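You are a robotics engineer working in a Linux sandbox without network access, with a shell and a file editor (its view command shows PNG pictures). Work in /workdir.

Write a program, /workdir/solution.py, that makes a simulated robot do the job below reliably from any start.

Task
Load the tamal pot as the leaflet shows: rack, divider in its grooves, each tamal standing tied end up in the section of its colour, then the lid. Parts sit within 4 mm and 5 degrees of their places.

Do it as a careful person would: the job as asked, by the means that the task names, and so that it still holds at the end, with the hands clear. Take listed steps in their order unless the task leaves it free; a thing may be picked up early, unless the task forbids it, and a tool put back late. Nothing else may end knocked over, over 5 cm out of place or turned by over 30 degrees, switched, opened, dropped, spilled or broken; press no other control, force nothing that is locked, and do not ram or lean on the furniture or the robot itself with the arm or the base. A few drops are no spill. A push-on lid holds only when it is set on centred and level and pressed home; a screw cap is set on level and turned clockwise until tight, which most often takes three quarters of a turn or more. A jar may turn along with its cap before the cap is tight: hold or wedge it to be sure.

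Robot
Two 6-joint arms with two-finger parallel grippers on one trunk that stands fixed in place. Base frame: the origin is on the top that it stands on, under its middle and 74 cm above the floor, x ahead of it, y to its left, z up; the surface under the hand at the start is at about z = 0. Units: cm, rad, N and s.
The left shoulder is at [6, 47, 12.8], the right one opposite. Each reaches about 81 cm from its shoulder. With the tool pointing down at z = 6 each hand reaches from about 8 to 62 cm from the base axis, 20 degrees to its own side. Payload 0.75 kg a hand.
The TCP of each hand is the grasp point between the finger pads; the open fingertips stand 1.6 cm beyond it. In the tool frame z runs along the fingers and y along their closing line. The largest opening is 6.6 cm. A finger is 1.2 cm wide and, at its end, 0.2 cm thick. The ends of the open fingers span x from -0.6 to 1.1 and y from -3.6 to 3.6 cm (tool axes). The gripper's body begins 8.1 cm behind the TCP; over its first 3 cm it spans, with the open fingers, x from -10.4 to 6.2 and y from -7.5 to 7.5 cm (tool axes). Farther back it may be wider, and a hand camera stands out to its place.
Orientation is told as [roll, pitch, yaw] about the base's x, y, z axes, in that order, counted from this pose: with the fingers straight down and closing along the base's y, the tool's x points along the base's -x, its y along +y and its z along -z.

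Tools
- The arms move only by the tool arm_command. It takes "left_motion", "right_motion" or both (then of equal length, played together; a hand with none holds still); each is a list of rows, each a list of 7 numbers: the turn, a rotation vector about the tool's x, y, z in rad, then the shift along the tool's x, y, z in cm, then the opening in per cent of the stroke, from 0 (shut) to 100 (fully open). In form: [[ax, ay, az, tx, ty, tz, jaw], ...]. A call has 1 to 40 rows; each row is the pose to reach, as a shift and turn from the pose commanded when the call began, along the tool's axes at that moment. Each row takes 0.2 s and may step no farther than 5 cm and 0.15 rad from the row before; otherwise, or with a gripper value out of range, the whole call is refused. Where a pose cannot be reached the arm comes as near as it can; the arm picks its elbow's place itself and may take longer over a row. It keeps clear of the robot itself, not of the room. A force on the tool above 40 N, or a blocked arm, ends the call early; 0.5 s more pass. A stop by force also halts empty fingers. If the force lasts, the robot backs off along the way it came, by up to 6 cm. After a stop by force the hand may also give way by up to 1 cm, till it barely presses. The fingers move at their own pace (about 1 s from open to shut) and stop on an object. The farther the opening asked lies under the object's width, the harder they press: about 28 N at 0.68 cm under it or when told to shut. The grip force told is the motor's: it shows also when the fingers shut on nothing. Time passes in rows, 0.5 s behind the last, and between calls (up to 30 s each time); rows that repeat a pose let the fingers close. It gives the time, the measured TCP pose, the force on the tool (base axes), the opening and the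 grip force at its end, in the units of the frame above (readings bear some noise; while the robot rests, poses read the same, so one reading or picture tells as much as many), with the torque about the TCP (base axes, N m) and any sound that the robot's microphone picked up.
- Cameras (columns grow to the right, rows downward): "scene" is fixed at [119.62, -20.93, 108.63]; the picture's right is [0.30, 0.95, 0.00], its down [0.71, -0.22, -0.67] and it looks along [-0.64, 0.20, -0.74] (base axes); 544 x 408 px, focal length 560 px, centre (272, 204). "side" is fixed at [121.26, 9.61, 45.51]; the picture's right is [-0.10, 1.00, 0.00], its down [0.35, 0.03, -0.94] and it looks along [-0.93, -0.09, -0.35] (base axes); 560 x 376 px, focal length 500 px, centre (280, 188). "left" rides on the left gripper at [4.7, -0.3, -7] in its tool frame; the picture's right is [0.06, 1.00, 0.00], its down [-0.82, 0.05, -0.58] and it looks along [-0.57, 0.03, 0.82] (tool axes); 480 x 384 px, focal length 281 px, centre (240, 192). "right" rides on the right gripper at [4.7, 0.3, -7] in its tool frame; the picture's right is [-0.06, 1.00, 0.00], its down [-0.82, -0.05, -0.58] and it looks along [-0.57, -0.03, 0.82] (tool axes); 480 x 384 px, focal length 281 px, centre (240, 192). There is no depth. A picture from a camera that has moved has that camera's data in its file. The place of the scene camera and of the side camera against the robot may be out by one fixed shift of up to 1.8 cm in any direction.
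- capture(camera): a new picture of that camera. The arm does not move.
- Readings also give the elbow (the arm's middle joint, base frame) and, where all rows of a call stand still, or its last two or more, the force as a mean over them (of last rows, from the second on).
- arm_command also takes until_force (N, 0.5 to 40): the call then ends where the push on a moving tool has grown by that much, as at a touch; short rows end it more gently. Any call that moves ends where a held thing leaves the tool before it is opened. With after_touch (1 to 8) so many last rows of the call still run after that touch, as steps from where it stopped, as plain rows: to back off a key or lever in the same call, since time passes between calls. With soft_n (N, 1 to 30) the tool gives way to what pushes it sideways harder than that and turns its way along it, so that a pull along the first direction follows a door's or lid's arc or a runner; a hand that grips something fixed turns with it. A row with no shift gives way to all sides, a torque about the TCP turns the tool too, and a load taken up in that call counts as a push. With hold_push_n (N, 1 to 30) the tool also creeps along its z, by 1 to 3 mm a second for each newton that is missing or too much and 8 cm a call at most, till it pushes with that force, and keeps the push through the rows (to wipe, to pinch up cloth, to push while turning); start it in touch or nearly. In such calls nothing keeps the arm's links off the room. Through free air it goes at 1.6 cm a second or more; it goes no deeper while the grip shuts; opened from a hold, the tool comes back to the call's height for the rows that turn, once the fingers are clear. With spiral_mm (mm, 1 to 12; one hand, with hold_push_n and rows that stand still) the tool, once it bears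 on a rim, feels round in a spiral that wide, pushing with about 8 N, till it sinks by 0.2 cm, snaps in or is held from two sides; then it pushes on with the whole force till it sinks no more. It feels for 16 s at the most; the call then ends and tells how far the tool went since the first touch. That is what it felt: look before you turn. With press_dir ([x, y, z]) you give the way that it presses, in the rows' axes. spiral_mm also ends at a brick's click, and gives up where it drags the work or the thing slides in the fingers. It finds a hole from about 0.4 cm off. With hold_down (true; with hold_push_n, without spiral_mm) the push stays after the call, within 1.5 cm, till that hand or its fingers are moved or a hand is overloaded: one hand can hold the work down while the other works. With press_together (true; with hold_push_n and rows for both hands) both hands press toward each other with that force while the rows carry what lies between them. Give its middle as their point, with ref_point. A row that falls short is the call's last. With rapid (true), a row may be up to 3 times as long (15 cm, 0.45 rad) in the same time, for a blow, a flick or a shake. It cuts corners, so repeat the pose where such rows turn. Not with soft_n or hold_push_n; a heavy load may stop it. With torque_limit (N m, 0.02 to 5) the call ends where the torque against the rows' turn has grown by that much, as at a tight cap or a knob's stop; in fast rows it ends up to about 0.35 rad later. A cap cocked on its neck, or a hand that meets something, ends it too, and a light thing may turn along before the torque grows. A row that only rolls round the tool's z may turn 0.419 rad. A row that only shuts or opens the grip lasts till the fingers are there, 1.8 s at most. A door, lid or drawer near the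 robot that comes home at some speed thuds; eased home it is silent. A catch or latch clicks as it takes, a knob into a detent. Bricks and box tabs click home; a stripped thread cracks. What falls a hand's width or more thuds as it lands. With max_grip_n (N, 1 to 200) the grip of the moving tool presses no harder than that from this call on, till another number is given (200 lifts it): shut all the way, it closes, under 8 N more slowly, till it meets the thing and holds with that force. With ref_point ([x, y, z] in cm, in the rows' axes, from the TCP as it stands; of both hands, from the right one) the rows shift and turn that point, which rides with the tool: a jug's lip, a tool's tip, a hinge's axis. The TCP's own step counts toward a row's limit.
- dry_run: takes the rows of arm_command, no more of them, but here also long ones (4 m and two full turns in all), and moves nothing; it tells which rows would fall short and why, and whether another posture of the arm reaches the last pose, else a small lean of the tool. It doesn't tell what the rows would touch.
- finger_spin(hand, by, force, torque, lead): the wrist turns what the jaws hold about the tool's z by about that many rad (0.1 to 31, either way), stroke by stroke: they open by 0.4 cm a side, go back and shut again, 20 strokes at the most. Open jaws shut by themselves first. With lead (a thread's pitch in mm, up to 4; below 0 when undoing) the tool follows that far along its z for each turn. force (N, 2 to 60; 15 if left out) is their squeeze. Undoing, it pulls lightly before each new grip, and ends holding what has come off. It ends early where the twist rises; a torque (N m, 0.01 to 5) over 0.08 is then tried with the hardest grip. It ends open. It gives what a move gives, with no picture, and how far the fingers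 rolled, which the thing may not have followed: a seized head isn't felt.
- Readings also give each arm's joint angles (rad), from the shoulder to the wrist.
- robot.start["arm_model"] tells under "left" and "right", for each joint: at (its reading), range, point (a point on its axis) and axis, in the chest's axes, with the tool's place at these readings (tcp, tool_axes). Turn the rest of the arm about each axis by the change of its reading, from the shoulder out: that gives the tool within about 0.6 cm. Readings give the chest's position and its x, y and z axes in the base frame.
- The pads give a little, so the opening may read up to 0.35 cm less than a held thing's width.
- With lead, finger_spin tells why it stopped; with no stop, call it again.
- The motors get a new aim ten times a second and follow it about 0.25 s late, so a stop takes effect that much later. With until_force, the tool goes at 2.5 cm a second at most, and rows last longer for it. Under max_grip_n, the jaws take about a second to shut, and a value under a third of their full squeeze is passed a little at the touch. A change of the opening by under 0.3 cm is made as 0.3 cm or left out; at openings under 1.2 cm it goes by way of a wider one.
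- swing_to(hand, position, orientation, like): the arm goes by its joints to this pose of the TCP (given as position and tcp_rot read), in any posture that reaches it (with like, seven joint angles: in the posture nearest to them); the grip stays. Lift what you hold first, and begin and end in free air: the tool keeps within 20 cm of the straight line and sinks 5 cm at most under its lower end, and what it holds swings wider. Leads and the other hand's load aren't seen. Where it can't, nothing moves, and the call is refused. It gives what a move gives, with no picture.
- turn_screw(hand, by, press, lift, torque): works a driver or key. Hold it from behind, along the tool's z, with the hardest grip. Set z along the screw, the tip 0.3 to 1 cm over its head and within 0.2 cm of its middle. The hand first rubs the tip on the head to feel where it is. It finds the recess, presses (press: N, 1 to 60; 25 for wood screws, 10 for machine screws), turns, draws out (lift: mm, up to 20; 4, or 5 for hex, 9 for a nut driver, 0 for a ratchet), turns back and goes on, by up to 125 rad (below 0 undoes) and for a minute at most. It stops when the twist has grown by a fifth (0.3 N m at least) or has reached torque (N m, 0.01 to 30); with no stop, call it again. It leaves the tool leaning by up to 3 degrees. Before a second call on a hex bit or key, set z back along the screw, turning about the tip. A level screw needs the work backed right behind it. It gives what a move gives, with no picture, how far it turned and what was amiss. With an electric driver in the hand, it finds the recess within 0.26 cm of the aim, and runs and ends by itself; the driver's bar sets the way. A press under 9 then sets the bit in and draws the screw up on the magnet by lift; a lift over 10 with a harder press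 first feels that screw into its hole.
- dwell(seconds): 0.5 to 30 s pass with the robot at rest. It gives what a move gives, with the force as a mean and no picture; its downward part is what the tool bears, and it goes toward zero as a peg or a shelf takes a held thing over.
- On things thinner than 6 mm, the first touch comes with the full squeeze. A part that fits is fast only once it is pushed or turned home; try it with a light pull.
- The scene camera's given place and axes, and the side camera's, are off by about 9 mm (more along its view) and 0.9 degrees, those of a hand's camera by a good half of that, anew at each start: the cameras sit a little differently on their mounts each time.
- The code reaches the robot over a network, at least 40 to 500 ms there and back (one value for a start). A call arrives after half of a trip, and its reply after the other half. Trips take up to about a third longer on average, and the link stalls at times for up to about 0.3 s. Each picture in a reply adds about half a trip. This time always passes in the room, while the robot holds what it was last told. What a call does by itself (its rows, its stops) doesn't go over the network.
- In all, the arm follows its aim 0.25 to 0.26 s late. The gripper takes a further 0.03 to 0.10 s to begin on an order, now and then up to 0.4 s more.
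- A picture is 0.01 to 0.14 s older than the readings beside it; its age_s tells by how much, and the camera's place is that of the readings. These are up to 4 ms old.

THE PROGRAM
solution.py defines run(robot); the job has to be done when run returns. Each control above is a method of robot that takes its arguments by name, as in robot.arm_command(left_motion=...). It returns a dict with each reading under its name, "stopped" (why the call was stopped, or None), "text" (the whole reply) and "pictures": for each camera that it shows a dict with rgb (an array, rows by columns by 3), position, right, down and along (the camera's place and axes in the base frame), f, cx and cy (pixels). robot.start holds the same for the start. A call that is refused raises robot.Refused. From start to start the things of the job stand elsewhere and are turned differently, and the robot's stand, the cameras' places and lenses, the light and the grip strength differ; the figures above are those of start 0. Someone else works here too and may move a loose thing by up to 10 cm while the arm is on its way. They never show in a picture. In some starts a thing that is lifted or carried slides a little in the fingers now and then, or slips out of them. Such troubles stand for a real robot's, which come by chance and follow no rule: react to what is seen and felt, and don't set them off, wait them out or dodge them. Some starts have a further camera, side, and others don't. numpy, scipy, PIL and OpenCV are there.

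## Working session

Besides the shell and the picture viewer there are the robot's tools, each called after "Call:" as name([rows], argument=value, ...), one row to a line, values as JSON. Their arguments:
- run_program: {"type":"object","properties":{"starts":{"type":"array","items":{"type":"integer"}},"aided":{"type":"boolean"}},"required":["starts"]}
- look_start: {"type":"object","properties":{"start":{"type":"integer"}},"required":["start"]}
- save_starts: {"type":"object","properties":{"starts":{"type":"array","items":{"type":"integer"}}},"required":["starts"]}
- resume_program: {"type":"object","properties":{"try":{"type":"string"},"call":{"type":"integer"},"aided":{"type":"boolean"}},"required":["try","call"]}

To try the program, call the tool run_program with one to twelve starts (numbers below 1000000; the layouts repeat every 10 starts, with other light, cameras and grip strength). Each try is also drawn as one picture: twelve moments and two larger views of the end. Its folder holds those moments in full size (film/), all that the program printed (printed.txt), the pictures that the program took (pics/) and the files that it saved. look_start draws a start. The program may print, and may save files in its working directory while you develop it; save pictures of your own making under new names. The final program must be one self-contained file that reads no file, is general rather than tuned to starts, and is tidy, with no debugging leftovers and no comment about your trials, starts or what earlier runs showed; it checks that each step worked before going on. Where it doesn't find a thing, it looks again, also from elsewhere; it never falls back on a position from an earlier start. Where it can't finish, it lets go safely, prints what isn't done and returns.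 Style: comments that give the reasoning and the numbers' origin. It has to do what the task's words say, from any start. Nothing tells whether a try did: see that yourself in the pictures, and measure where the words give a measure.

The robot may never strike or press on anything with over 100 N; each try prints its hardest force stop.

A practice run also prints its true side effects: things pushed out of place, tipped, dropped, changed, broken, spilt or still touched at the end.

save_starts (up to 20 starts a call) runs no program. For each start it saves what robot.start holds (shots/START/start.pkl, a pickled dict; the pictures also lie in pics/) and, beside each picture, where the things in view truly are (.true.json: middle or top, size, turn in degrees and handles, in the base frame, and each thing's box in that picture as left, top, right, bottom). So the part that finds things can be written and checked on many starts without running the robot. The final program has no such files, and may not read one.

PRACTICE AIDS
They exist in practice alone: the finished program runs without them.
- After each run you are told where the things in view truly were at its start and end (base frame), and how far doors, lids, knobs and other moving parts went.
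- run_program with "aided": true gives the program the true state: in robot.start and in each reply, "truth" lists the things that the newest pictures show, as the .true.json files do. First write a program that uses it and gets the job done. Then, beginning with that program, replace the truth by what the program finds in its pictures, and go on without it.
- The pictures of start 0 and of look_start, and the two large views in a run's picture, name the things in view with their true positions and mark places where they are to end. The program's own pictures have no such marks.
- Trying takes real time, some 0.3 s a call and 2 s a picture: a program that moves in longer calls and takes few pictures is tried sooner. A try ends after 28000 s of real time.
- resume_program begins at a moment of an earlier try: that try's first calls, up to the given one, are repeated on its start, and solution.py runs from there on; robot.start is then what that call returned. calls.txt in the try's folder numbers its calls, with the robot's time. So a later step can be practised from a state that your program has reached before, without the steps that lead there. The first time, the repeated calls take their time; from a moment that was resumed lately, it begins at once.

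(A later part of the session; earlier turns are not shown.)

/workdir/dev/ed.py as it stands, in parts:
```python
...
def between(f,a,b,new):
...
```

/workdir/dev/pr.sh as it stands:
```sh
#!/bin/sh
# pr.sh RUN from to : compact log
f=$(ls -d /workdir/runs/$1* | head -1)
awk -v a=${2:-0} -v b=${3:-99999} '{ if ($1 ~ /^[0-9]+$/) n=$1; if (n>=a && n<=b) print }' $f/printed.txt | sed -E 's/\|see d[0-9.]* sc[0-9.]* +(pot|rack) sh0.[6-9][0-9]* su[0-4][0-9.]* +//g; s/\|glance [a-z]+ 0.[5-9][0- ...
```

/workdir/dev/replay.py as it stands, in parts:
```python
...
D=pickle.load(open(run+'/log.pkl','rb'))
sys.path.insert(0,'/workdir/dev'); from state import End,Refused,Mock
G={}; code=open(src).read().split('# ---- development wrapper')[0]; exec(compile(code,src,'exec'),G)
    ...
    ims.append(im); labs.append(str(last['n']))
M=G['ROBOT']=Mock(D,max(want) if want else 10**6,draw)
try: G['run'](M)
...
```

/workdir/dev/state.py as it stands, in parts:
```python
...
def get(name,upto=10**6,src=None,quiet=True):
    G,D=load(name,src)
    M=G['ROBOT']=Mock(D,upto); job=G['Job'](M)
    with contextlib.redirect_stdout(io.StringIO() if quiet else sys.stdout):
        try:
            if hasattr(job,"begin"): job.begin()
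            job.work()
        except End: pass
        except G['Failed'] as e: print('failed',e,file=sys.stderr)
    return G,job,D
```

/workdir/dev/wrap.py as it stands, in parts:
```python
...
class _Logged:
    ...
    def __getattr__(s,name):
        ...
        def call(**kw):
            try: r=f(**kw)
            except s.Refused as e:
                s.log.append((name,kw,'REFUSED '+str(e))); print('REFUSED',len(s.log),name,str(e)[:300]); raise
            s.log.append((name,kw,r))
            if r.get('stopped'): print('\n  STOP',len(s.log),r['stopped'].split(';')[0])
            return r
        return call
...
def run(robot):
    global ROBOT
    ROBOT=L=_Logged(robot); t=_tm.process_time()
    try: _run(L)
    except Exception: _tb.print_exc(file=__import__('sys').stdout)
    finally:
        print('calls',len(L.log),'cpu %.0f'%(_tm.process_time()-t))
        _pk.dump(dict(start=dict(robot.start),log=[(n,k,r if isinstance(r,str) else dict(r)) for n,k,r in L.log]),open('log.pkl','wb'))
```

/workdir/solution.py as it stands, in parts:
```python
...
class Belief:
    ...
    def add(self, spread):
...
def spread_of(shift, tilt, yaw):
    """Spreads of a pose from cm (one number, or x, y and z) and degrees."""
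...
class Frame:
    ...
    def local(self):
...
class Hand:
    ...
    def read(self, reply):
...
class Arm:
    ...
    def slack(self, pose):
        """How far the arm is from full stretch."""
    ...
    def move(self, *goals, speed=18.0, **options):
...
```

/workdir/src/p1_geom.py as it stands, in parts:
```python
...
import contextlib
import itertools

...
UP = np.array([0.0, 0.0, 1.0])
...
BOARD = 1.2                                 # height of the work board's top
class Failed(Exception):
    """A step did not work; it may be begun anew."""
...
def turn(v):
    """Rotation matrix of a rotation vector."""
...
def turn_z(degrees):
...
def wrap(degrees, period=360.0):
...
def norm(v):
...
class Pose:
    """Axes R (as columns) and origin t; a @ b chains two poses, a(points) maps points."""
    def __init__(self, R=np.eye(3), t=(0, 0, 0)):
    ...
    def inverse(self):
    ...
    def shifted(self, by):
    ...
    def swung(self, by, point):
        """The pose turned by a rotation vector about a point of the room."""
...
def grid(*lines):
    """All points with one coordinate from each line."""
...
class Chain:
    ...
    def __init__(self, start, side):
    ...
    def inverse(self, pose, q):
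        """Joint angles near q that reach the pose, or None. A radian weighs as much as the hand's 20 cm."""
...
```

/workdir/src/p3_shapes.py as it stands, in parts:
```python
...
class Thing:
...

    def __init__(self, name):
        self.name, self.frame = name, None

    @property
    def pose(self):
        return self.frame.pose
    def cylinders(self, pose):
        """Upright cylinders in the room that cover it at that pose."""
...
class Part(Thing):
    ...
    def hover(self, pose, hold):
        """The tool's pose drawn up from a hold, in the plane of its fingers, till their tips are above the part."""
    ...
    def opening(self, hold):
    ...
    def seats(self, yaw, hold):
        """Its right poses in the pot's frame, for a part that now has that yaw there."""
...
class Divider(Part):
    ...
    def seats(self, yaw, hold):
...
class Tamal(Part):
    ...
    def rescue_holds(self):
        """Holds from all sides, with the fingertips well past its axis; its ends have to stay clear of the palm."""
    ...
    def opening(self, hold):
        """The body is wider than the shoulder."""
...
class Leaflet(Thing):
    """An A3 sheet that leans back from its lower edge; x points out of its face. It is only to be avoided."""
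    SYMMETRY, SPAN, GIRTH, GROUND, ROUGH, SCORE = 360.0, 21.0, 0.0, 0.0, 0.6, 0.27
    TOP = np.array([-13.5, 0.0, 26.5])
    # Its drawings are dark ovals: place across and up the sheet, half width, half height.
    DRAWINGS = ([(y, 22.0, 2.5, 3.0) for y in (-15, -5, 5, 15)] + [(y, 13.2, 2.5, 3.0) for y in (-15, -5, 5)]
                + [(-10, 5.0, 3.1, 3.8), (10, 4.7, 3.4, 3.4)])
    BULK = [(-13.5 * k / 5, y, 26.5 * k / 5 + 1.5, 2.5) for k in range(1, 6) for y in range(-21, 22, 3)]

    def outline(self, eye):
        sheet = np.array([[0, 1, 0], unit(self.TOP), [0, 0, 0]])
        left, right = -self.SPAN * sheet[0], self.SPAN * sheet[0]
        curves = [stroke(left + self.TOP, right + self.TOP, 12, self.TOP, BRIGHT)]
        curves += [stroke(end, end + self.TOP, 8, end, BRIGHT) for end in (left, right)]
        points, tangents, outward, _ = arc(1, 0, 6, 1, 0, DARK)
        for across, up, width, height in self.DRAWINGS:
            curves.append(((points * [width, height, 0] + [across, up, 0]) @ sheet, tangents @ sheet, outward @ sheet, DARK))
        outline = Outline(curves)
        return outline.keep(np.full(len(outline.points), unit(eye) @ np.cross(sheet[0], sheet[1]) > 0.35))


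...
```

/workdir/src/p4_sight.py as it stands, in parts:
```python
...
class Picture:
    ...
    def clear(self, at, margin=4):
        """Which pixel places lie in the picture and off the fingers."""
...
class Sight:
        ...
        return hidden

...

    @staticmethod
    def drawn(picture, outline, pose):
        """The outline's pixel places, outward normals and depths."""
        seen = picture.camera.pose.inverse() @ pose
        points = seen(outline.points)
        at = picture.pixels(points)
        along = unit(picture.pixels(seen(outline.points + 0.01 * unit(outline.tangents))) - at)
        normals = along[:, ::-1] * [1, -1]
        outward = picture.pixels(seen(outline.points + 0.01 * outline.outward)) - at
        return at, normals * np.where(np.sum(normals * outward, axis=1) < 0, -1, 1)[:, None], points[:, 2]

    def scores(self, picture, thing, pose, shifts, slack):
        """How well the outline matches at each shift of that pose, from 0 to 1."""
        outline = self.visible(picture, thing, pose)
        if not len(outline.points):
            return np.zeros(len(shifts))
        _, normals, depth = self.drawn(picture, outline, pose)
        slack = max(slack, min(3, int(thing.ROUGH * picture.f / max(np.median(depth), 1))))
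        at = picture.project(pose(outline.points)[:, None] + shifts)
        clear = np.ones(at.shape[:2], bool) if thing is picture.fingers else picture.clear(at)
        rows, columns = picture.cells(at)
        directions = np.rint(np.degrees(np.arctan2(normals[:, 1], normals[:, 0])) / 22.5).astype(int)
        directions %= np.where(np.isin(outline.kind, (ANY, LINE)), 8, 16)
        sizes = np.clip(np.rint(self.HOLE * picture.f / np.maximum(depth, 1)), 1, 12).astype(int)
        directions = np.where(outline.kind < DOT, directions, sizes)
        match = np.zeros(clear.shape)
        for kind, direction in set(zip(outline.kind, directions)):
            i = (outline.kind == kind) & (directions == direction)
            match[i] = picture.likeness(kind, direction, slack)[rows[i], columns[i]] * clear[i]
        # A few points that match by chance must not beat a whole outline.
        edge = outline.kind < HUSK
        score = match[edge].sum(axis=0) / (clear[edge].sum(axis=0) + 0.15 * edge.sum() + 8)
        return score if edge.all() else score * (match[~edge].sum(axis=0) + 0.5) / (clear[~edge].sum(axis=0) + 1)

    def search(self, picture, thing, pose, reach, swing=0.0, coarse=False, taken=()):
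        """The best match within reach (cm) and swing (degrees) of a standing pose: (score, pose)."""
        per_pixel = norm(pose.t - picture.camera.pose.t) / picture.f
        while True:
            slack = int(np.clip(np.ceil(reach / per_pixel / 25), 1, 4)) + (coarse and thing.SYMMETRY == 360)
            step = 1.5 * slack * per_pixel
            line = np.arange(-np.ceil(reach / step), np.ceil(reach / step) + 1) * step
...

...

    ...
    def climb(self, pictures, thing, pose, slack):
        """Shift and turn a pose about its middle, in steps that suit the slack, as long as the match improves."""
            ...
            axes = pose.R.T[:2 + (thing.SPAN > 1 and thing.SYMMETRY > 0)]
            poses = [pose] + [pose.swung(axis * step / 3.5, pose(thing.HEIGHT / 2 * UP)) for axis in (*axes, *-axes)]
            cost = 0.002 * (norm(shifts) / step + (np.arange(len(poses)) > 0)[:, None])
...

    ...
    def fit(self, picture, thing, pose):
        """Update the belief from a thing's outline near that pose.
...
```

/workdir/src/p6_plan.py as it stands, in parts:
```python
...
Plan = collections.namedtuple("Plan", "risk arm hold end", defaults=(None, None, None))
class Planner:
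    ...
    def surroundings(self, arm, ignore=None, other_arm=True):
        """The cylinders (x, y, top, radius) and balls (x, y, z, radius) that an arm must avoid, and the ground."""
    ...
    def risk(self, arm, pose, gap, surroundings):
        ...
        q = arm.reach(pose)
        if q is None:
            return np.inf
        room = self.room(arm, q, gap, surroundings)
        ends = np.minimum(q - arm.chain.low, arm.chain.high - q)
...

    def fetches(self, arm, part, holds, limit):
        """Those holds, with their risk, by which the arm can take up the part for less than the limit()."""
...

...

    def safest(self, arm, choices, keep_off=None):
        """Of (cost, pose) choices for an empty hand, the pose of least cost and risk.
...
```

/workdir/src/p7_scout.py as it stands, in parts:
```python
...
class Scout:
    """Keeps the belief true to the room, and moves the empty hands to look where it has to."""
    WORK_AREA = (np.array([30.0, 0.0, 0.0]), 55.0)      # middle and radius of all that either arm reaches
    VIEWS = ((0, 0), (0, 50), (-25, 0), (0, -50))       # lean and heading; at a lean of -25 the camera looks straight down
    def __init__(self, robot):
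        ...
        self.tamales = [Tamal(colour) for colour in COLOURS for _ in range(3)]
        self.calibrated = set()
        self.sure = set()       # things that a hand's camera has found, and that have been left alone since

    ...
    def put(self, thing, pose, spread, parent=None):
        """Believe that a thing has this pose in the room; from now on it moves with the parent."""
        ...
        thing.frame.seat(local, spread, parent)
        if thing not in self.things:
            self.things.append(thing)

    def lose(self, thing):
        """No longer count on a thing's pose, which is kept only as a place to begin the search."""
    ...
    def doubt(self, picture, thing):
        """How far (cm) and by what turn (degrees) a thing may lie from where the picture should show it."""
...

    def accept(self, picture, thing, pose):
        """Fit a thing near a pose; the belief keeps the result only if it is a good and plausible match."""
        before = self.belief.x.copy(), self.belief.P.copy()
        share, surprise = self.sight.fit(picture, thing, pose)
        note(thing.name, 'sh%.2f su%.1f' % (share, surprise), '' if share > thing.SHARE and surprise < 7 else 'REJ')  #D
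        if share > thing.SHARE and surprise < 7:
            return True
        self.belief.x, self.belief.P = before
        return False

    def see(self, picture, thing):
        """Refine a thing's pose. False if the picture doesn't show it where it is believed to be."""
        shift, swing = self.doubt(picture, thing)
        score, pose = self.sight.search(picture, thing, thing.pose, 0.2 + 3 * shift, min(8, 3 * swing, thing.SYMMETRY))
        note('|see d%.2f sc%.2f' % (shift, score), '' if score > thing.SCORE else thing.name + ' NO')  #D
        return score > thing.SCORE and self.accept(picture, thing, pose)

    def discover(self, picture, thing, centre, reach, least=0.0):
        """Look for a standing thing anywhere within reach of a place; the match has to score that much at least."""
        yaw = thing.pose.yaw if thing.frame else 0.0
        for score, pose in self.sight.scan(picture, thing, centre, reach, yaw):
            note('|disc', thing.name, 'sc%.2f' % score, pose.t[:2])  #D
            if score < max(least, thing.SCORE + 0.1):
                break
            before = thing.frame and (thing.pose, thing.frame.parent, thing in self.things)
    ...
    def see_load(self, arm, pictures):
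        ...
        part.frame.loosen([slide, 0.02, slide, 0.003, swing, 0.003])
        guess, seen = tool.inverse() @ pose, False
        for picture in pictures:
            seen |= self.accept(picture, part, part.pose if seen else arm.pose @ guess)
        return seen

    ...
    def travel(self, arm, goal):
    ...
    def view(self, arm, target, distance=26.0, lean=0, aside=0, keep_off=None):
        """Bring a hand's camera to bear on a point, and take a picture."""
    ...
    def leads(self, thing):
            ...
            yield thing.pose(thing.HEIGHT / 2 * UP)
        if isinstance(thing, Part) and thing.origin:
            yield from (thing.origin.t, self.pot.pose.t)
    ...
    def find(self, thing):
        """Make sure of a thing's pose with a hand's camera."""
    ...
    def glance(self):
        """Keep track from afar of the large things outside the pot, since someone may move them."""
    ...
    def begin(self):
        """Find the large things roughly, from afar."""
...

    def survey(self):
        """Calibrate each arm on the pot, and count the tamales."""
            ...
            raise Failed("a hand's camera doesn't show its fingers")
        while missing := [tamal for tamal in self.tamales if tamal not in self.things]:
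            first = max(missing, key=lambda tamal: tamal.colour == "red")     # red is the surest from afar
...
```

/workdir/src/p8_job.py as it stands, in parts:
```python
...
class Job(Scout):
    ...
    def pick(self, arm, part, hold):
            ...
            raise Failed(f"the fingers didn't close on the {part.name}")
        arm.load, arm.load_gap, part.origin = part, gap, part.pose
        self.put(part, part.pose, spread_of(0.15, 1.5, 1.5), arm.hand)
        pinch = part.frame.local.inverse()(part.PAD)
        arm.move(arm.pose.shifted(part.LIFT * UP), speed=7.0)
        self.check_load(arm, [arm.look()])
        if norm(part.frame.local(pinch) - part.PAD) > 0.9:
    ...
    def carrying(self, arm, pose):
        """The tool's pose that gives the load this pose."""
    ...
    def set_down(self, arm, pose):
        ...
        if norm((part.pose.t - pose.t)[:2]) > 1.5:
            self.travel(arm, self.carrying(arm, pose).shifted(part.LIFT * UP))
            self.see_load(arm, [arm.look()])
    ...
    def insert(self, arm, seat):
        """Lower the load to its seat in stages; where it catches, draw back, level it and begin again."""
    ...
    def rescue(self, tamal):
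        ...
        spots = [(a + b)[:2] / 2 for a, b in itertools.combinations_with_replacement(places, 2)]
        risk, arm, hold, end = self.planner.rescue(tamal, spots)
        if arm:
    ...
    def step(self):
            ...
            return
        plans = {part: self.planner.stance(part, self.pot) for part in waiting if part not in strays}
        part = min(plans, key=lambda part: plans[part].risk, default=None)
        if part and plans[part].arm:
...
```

```bash
cd /workdir && cat > tmp/e.py <<'EOF'
import sys; sys.path.insert(0,'/workdir/dev'); from ed import *
# B
sub('p4_sight.py','pose.swung(axis * step / 3.5, pose','pose.swung(axis * step / max(3.5, thing.SPAN), pose')
between('p7_scout.py','    def accept(','    def discover(','''    def accept(self, picture, thing, pose):
        """Fit a thing near a pose. Gives the share of its outline that matches, or 0 if the belief rejects it."""
        before = self.belief.x.copy(), self.belief.P.copy()
        share, surprise = self.sight.fit(picture, thing, pose)
        note(thing.name, 'sh%.2f su%.1f' % (share, surprise), '' if share > thing.SHARE and surprise < 7 else 'REJ')  #D
        if share > thing.SHARE and surprise < 7:
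            return share
        self.belief.x, self.belief.P = before
        return 0

    def see(self, picture, thing):
        """Refine a thing's pose, as accept does. Gives 0 if the picture doesn't show it where it is believed to be."""
        shift, swing = self.doubt(picture, thing)
        # A hand that isn't calibrated yet sees things askew and at another height.
        rough = shift > 1.2
        matches = [self.sight.search(picture, thing, thing.pose.shifted(rise * UP), 0.2 + 3 * shift, min(8, 3 * swing, thing.SYMMETRY))
                   for rise in ((-3, -1.5, 0, 1.5, 3) if rough else (0,))]
        if rough:
            matches = [self.sight.climb([picture], thing, pose, 2) for _, pose in matches]
        score, pose = max(matches, key=lambda match: match[0])
        note('|see d%.2f sc%.2f' % (shift, score), '' if score > thing.SCORE else thing.name + ' NO')  #D
        return score > thing.SCORE and self.accept(picture, thing, pose)

''')
sub('p7_scout.py','''            if score < max(least, thing.SCORE + 0.1):''','''            # From afar, chance matches reach 0.5 and true ones 0.6 or more.
            if score < max(least, thing.SCORE + 0.1 if picture.fingers else 0.55):''')
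sub('p7_scout.py','''        guess, seen = tool.inverse() @ pose, False
        for picture in pictures:
            seen |= self.accept(picture, part, part.pose if seen else arm.pose @ guess)
        return seen''','''        guess, seen = tool.inverse() @ pose, False
        for picture in pictures:
            seen = self.accept(picture, part, part.pose if seen else arm.pose @ guess) or seen
        return seen''')
between('p7_scout.py','    def survey(','        while missing','''    def tune(self, arm):
        """Calibrate an arm on the pot from three sides. A false match in one picture shows as a poor one in the others."""
        for least, turned in ((0.75, 0), (0.65, 20), (0.55, -20)):
            before = self.belief.x.copy(), self.belief.P.copy()
            self.calibrated.discard(arm)
            shares = [self.see(self.view(arm, self.pot.pose.t + 9 * UP, distance, lean, aside + turned), self.pot)
                      for distance, lean, aside in ((24, 0, 0), (30, 20, 35), (32, 30, -10))]
            if arm in self.calibrated and min(shares) > least:
                self.tuned.add(arm)
                return
            note('|RETUNE')  #D
            self.belief.x, self.belief.P = before
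        self.lose(self.pot)
        raise Failed(f"the {arm.side} hand's camera doesn't show the pot and its fingers as it should")

    def survey(self):
        """Calibrate each arm, and count the tamales."""
        if self.pot not in self.things:
            self.find(self.pot)
        for arm in sorted(set(self.arms) - self.tuned, key=lambda arm: norm(self.pot.pose.t - arm.pose.t)):
            self.tune(arm)
        self.sure.add(self.pot)
''')
sub('p7_scout.py','        self.calibrated = set()\n','        self.calibrated, self.tuned = set(), set()      # arms whose camera\'s seat is known; whose joints\' errors are too\n')
# D
sub('p7_scout.py','WORK_AREA = (np.array([30.0, 0.0, 0.0]), 55.0) ','WORK_AREA = (np.array([35.0, 0.0, 0.0]), 45.0) ')
sub('p7_scout.py','''            if thing not in self.things:
                self.discover(picture, thing, *self.WORK_AREA)
            elif not thing.frame.parent:''','''            if thing not in self.things and not thing.origin:
                self.discover(picture, thing, *self.WORK_AREA)
            elif thing in self.things and not thing.frame.parent:''')
sub('p7_scout.py','        if isinstance(thing, Part) and thing.origin:','        if thing.origin:')
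sub('p3_shapes.py','''        self.name, self.frame = name, None
''','''        self.name, self.frame = name, None
        self.origin = None      # the pose that it was last taken from
''')
sub('p3_shapes.py','''    def __init__(self, name):
        super().__init__(name)
        self.origin = None      # the pose that it was last taken from

''','')
sub('p3_shapes.py','SYMMETRY, SPAN, GIRTH, GROUND, ROUGH, SCORE = 360.0, 21.0, 0.0, 0.0, 0.6, 0.27','SYMMETRY, SPAN, GIRTH, GROUND, ROUGH = 360.0, 21.0, 0.0, 0.0, 0.6')
sub('p6_plan.py','''        if q is None:
            return np.inf
        room''','''        if q is None or norm((pose.t - arm.chain.shoulder)[:2]) < 13:       # there the hand would meet its own arm
            return np.inf
        room''')
# C, F
between('p6_plan.py','    def fetches(','    def safest(','''    @staticmethod
    def lift(arm, part, tool):
        """How far a part goes straight up from this pose of the tool: by its LIFT, if the arm's reach allows."""
        return next((rise for rise in np.arange(part.LIFT, 2.5, -1.5) if arm.slack(tool.shifted(rise * UP)) > 1.5), 2.5)

    def sidestep(self, arm, part):
        """The least level shift that takes a wide part out from under the pot's handle and off its neighbours."""
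        own, others = part.cylinders(part.pose), self.surroundings(arm, part).cylinders
        shifts = grid(*[np.arange(-5, 5.1, 0.5)] * 2, [0])
        room = np.array([np.min(norm(own[:, None, :2] + shift[:2] - others[:, :2]) - own[:, 3:] - others[:, 3]) for shift in shifts])
        shifts = shifts[np.argsort(norm(shifts) + 5 * np.maximum(1.5 - room, 0))]
        return next((shift for shift in shifts if arm.slack(arm.pose.shifted(shift + part.LIFT * UP)) > 0.5), 0 * UP)

    def fetches(self, arm, part, start, holds, limit):
        """Those holds, with their risk, by which the arm can take up the part from that pose for less than the limit()."""
        around = self.surroundings(arm, part, other_arm=False)
        for hold, risk in holds:
            pick = start @ hold
            if abs(pick.R[2, 1]) < 0.5 and pick.R[2, 2] < -0.3:     # closing about level, and from above
                lift = self.lift(arm, part, pick)
                risk += part.LIFT - lift
                for pose in (pick, max(part.hover(start, hold), pick.shifted(lift * UP), key=lambda pose: pose.t[2])):
                    if risk < limit():
                        risk += self.risk(arm, pose, part.opening(hold), around)
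                if risk < limit():
                    yield hold, risk

    def stance(self, part, start, pot):
        """The best way to carry a part from that pose into the pot; the end is its pose in the pot's frame."""
        best, vessel = Plan(np.inf), pot.pose
        yaw = (vessel.inverse() @ start).yaw
        for arm in self.arms:
            around = self.surroundings(arm, part, other_arm=False)
            for hold, fetching in self.fetches(arm, part, start, part.holds(), lambda: best.risk):
                for seat in part.seats(yaw, hold):
                    risk = fetching + abs(wrap(seat.yaw - yaw)) / 90 * isinstance(part, (Rack, Lid))
                    for rise in (part.STAGES[0].height - part.REST, 0):
                        if risk < best.risk:
                            risk += self.risk(arm, (vessel @ seat @ hold).shifted(rise * UP), part.OPENING, around)
                    if risk < best.risk:
                        best = Plan(risk, arm, hold, seat)
        return best

    def rescue(self, tamal, spots, pot):
        """The best way to stand a fallen tamal on one of the spots, or else to lay it there for a better hold."""
        @functools.cache
        def onward(x, y, yaw):
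            return self.stance(tamal, Pose(turn_z(yaw), (x, y, BOARD)), pot).risk

        best = Plan(np.inf)
        for arm in self.arms:
            around = self.surroundings(arm, tamal, other_arm=False)._replace(ground=BOARD)
            holds = sorted(self.fetches(arm, tamal, tamal.pose, tamal.rescue_holds(), lambda: best.risk), key=lambda hold: hold[1])
            for tip, (hold, fetching), spot in itertools.product((0, 1, -1), holds[:30], spots):
                lying = abs(tip)
                room = np.min(norm(around.cylinders[:, :2] - spot) - around.cylinders[:, 3]) - 4 - 3 * lying
                attitude = Pose(turn(tip * np.pi / 2 * hold.R[:, 1]), 1.5 * lying * UP) @ Pose(t=-5 * lying * UP)
                for yaw in range(0, 360, 30) if room > 0 and (attitude @ hold).R[2, 2] < 0.1 else ():
                    end = Pose(turn_z(yaw), (*spot, BOARD)) @ attitude
                    # In the spots' middle it can't roll off the board if it topples.
                    risk = fetching + 25 * lying + 3 * np.exp(-room) + norm(spot - np.mean(spots, axis=0)) / 3
                    for rise in (0, self.lift(arm, tamal, end @ hold)):
                        if risk < best.risk:
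                            risk += self.risk(arm, (end @ hold).shifted(rise * UP), tamal.opening(hold), around)
                    if risk < best.risk and not lying:
                        risk += onward(*spot, yaw % 180) / 2
                    if risk < best.risk:
                        best = Plan(risk, arm, hold, end)
        return best

''')
sub('p1_geom.py','import itertools','import functools\nimport itertools')
sub('p8_job.py','''        arm.load, arm.load_gap, part.origin = part, gap, part.pose
        self.put(part, part.pose, spread_of(0.15, 1.5, 1.5), arm.hand)
        pinch = part.frame.local.inverse()(part.PAD)
        arm.move(arm.pose.shifted(part.LIFT * UP), speed=7.0)
''','''        aside = 0 * UP if part.frame.parent or part in self.tamales else self.planner.sidestep(arm, part)
        arm.load, arm.load_gap, part.origin = part, gap, part.pose.shifted(aside)
        self.put(part, part.pose, spread_of(0.15, 1.5, 1.5), arm.hand)
        pinch = part.frame.local.inverse()(part.PAD)
        way = [1.2 * UP] * bool(aside.any()) + [aside + self.planner.lift(arm, part, arm.pose) * UP]
        arm.move(*map(arm.pose.shifted, way), speed=7.0)
''')
sub('p8_job.py','''            self.travel(arm, self.carrying(arm, pose).shifted(part.LIFT * UP))''','''            tool = self.carrying(arm, pose)
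            self.travel(arm, tool.shifted(self.planner.lift(arm, part, tool) * UP))''')
sub('p8_job.py','self.planner.rescue(tamal, spots)','self.planner.rescue(tamal, spots, self.pot)')
sub('p8_job.py','''        plans = {part: self.planner.stance(part, self.pot) for part in waiting if part not in strays}
        part = min(plans, key=lambda part: plans[part].risk, default=None)''','''        plans = {part: self.planner.stance(part, part.pose, self.pot) for part in waiting if part not in strays}
        # One that has been handled before may stand less safely, so it goes first.
        part = min(plans, key=lambda part: plans[part].risk - 20 * bool(part.origin), default=None)''')
EOF
python3 tmp/e.py && cat > dev/note.py <<'EOF'

np.set_printoptions(precision=2,suppress=True,linewidth=200)
_seen=[-1]; _notes=[]; _print=print
def note(*a):
    n=len(ROBOT.log)
    if n!=_seen[0]: _notes.append('\n%d'%n); _seen[0]=n
    _notes.append(' '+' '.join(map(str,a)))
    if globals().get('ECHO'): _print(''.join(_notes),end=''); _notes.clear()
def print(*a,**k):
    note('\n!!',*a); _print(len(ROBOT.log),*a)
EOF
python3 - <<'EOF'
s=open('/workdir/dev/wrap.py').read()
s=s.replace("print('\\n  STOP',len(s.log),","print('STOP',").replace("print('REFUSED',len(s.log),name,str(e)[:300])","print('REFUSED',name,str(e)[:120])")
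s=s.replace("except Exception: _tb.print_exc(file=__import__('sys').stdout)","except Exception: print(_tb.format_exc())")
s=s.replace("        _pk.dump(","        open('notes.txt','w').write(''.join(_notes)+'\\n')\n        _pk.dump(")
open('/workdir/dev/wrap.py','w').write(s)
EOF
sed -i 's#\$f/printed.txt#$f/notes.txt#' dev/pr.sh; sed -i "s/^M=G\['ROBOT'\]=Mock(D,max/G['ECHO']=1\nM=G['ROBOT']=Mock(D,max/" dev/replay.py; sed -i "s/M=G\['ROBOT'\]=Mock(D,upto); job/G['ECHO']=not quiet; M=G['ROBOT']=Mock(D,upto); job/" dev/state.py
cat > dev/survey_only.py <<'EOF'

def run(robot):
    job = Job(robot); job.begin()
    for k in range(3):
        try: job.survey(); break
        except Failed as e: print(e)
    job.glance()
    for t in (job.rack, job.divider, job.lid): job.find(t)
    note('\nEND', *[(t.name[:3], t.pose.t.round(2), round(t.pose.yaw)) for t in job.things])
EOF
./mk.sh dev/survey_only.py && python3 dev/replay.py 025_start3 solution.py 2>&1 | head -30 | cut -c1-250
```

```text
DIVERGED at 13 capture capture

0 |disc pot sc0.74 [28.3  -1.73] pot sh0.90 su1.2  |disc rack sc0.76 [ 41.54 -18.01] rack sh0.93 su1.7  |disc divider sc0.62 [49.93  1.2 ] divider sh0.87 su0.5  |disc lid sc0.72 [ 62.22 -16.94] lid sh0.91 su0.2  |disc leaflet sc0.70 [ 27.53 -22.74] l
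5 fingers sh0.76 su2.6  |see d2.45 sc0.76  pot sh0.88 su2.4 
6 
!! the right arm was left short of its aim6 the right arm was left short of its aim

7 fingers sh0.80 su1.2  |see d0.09 sc0.72  pot sh0.85 su2.4 
9 |see d0.56 sc0.75  pot sh0.73 su1.6 
11 |see d0.34 sc0.75  pot sh0.85 su1.1  |RETUNE
12 
!! the right arm was left short of its aim12 the right arm was left short of its aim
 
!! the right arm was left short of its aim12 the right arm was left short of its aim
```

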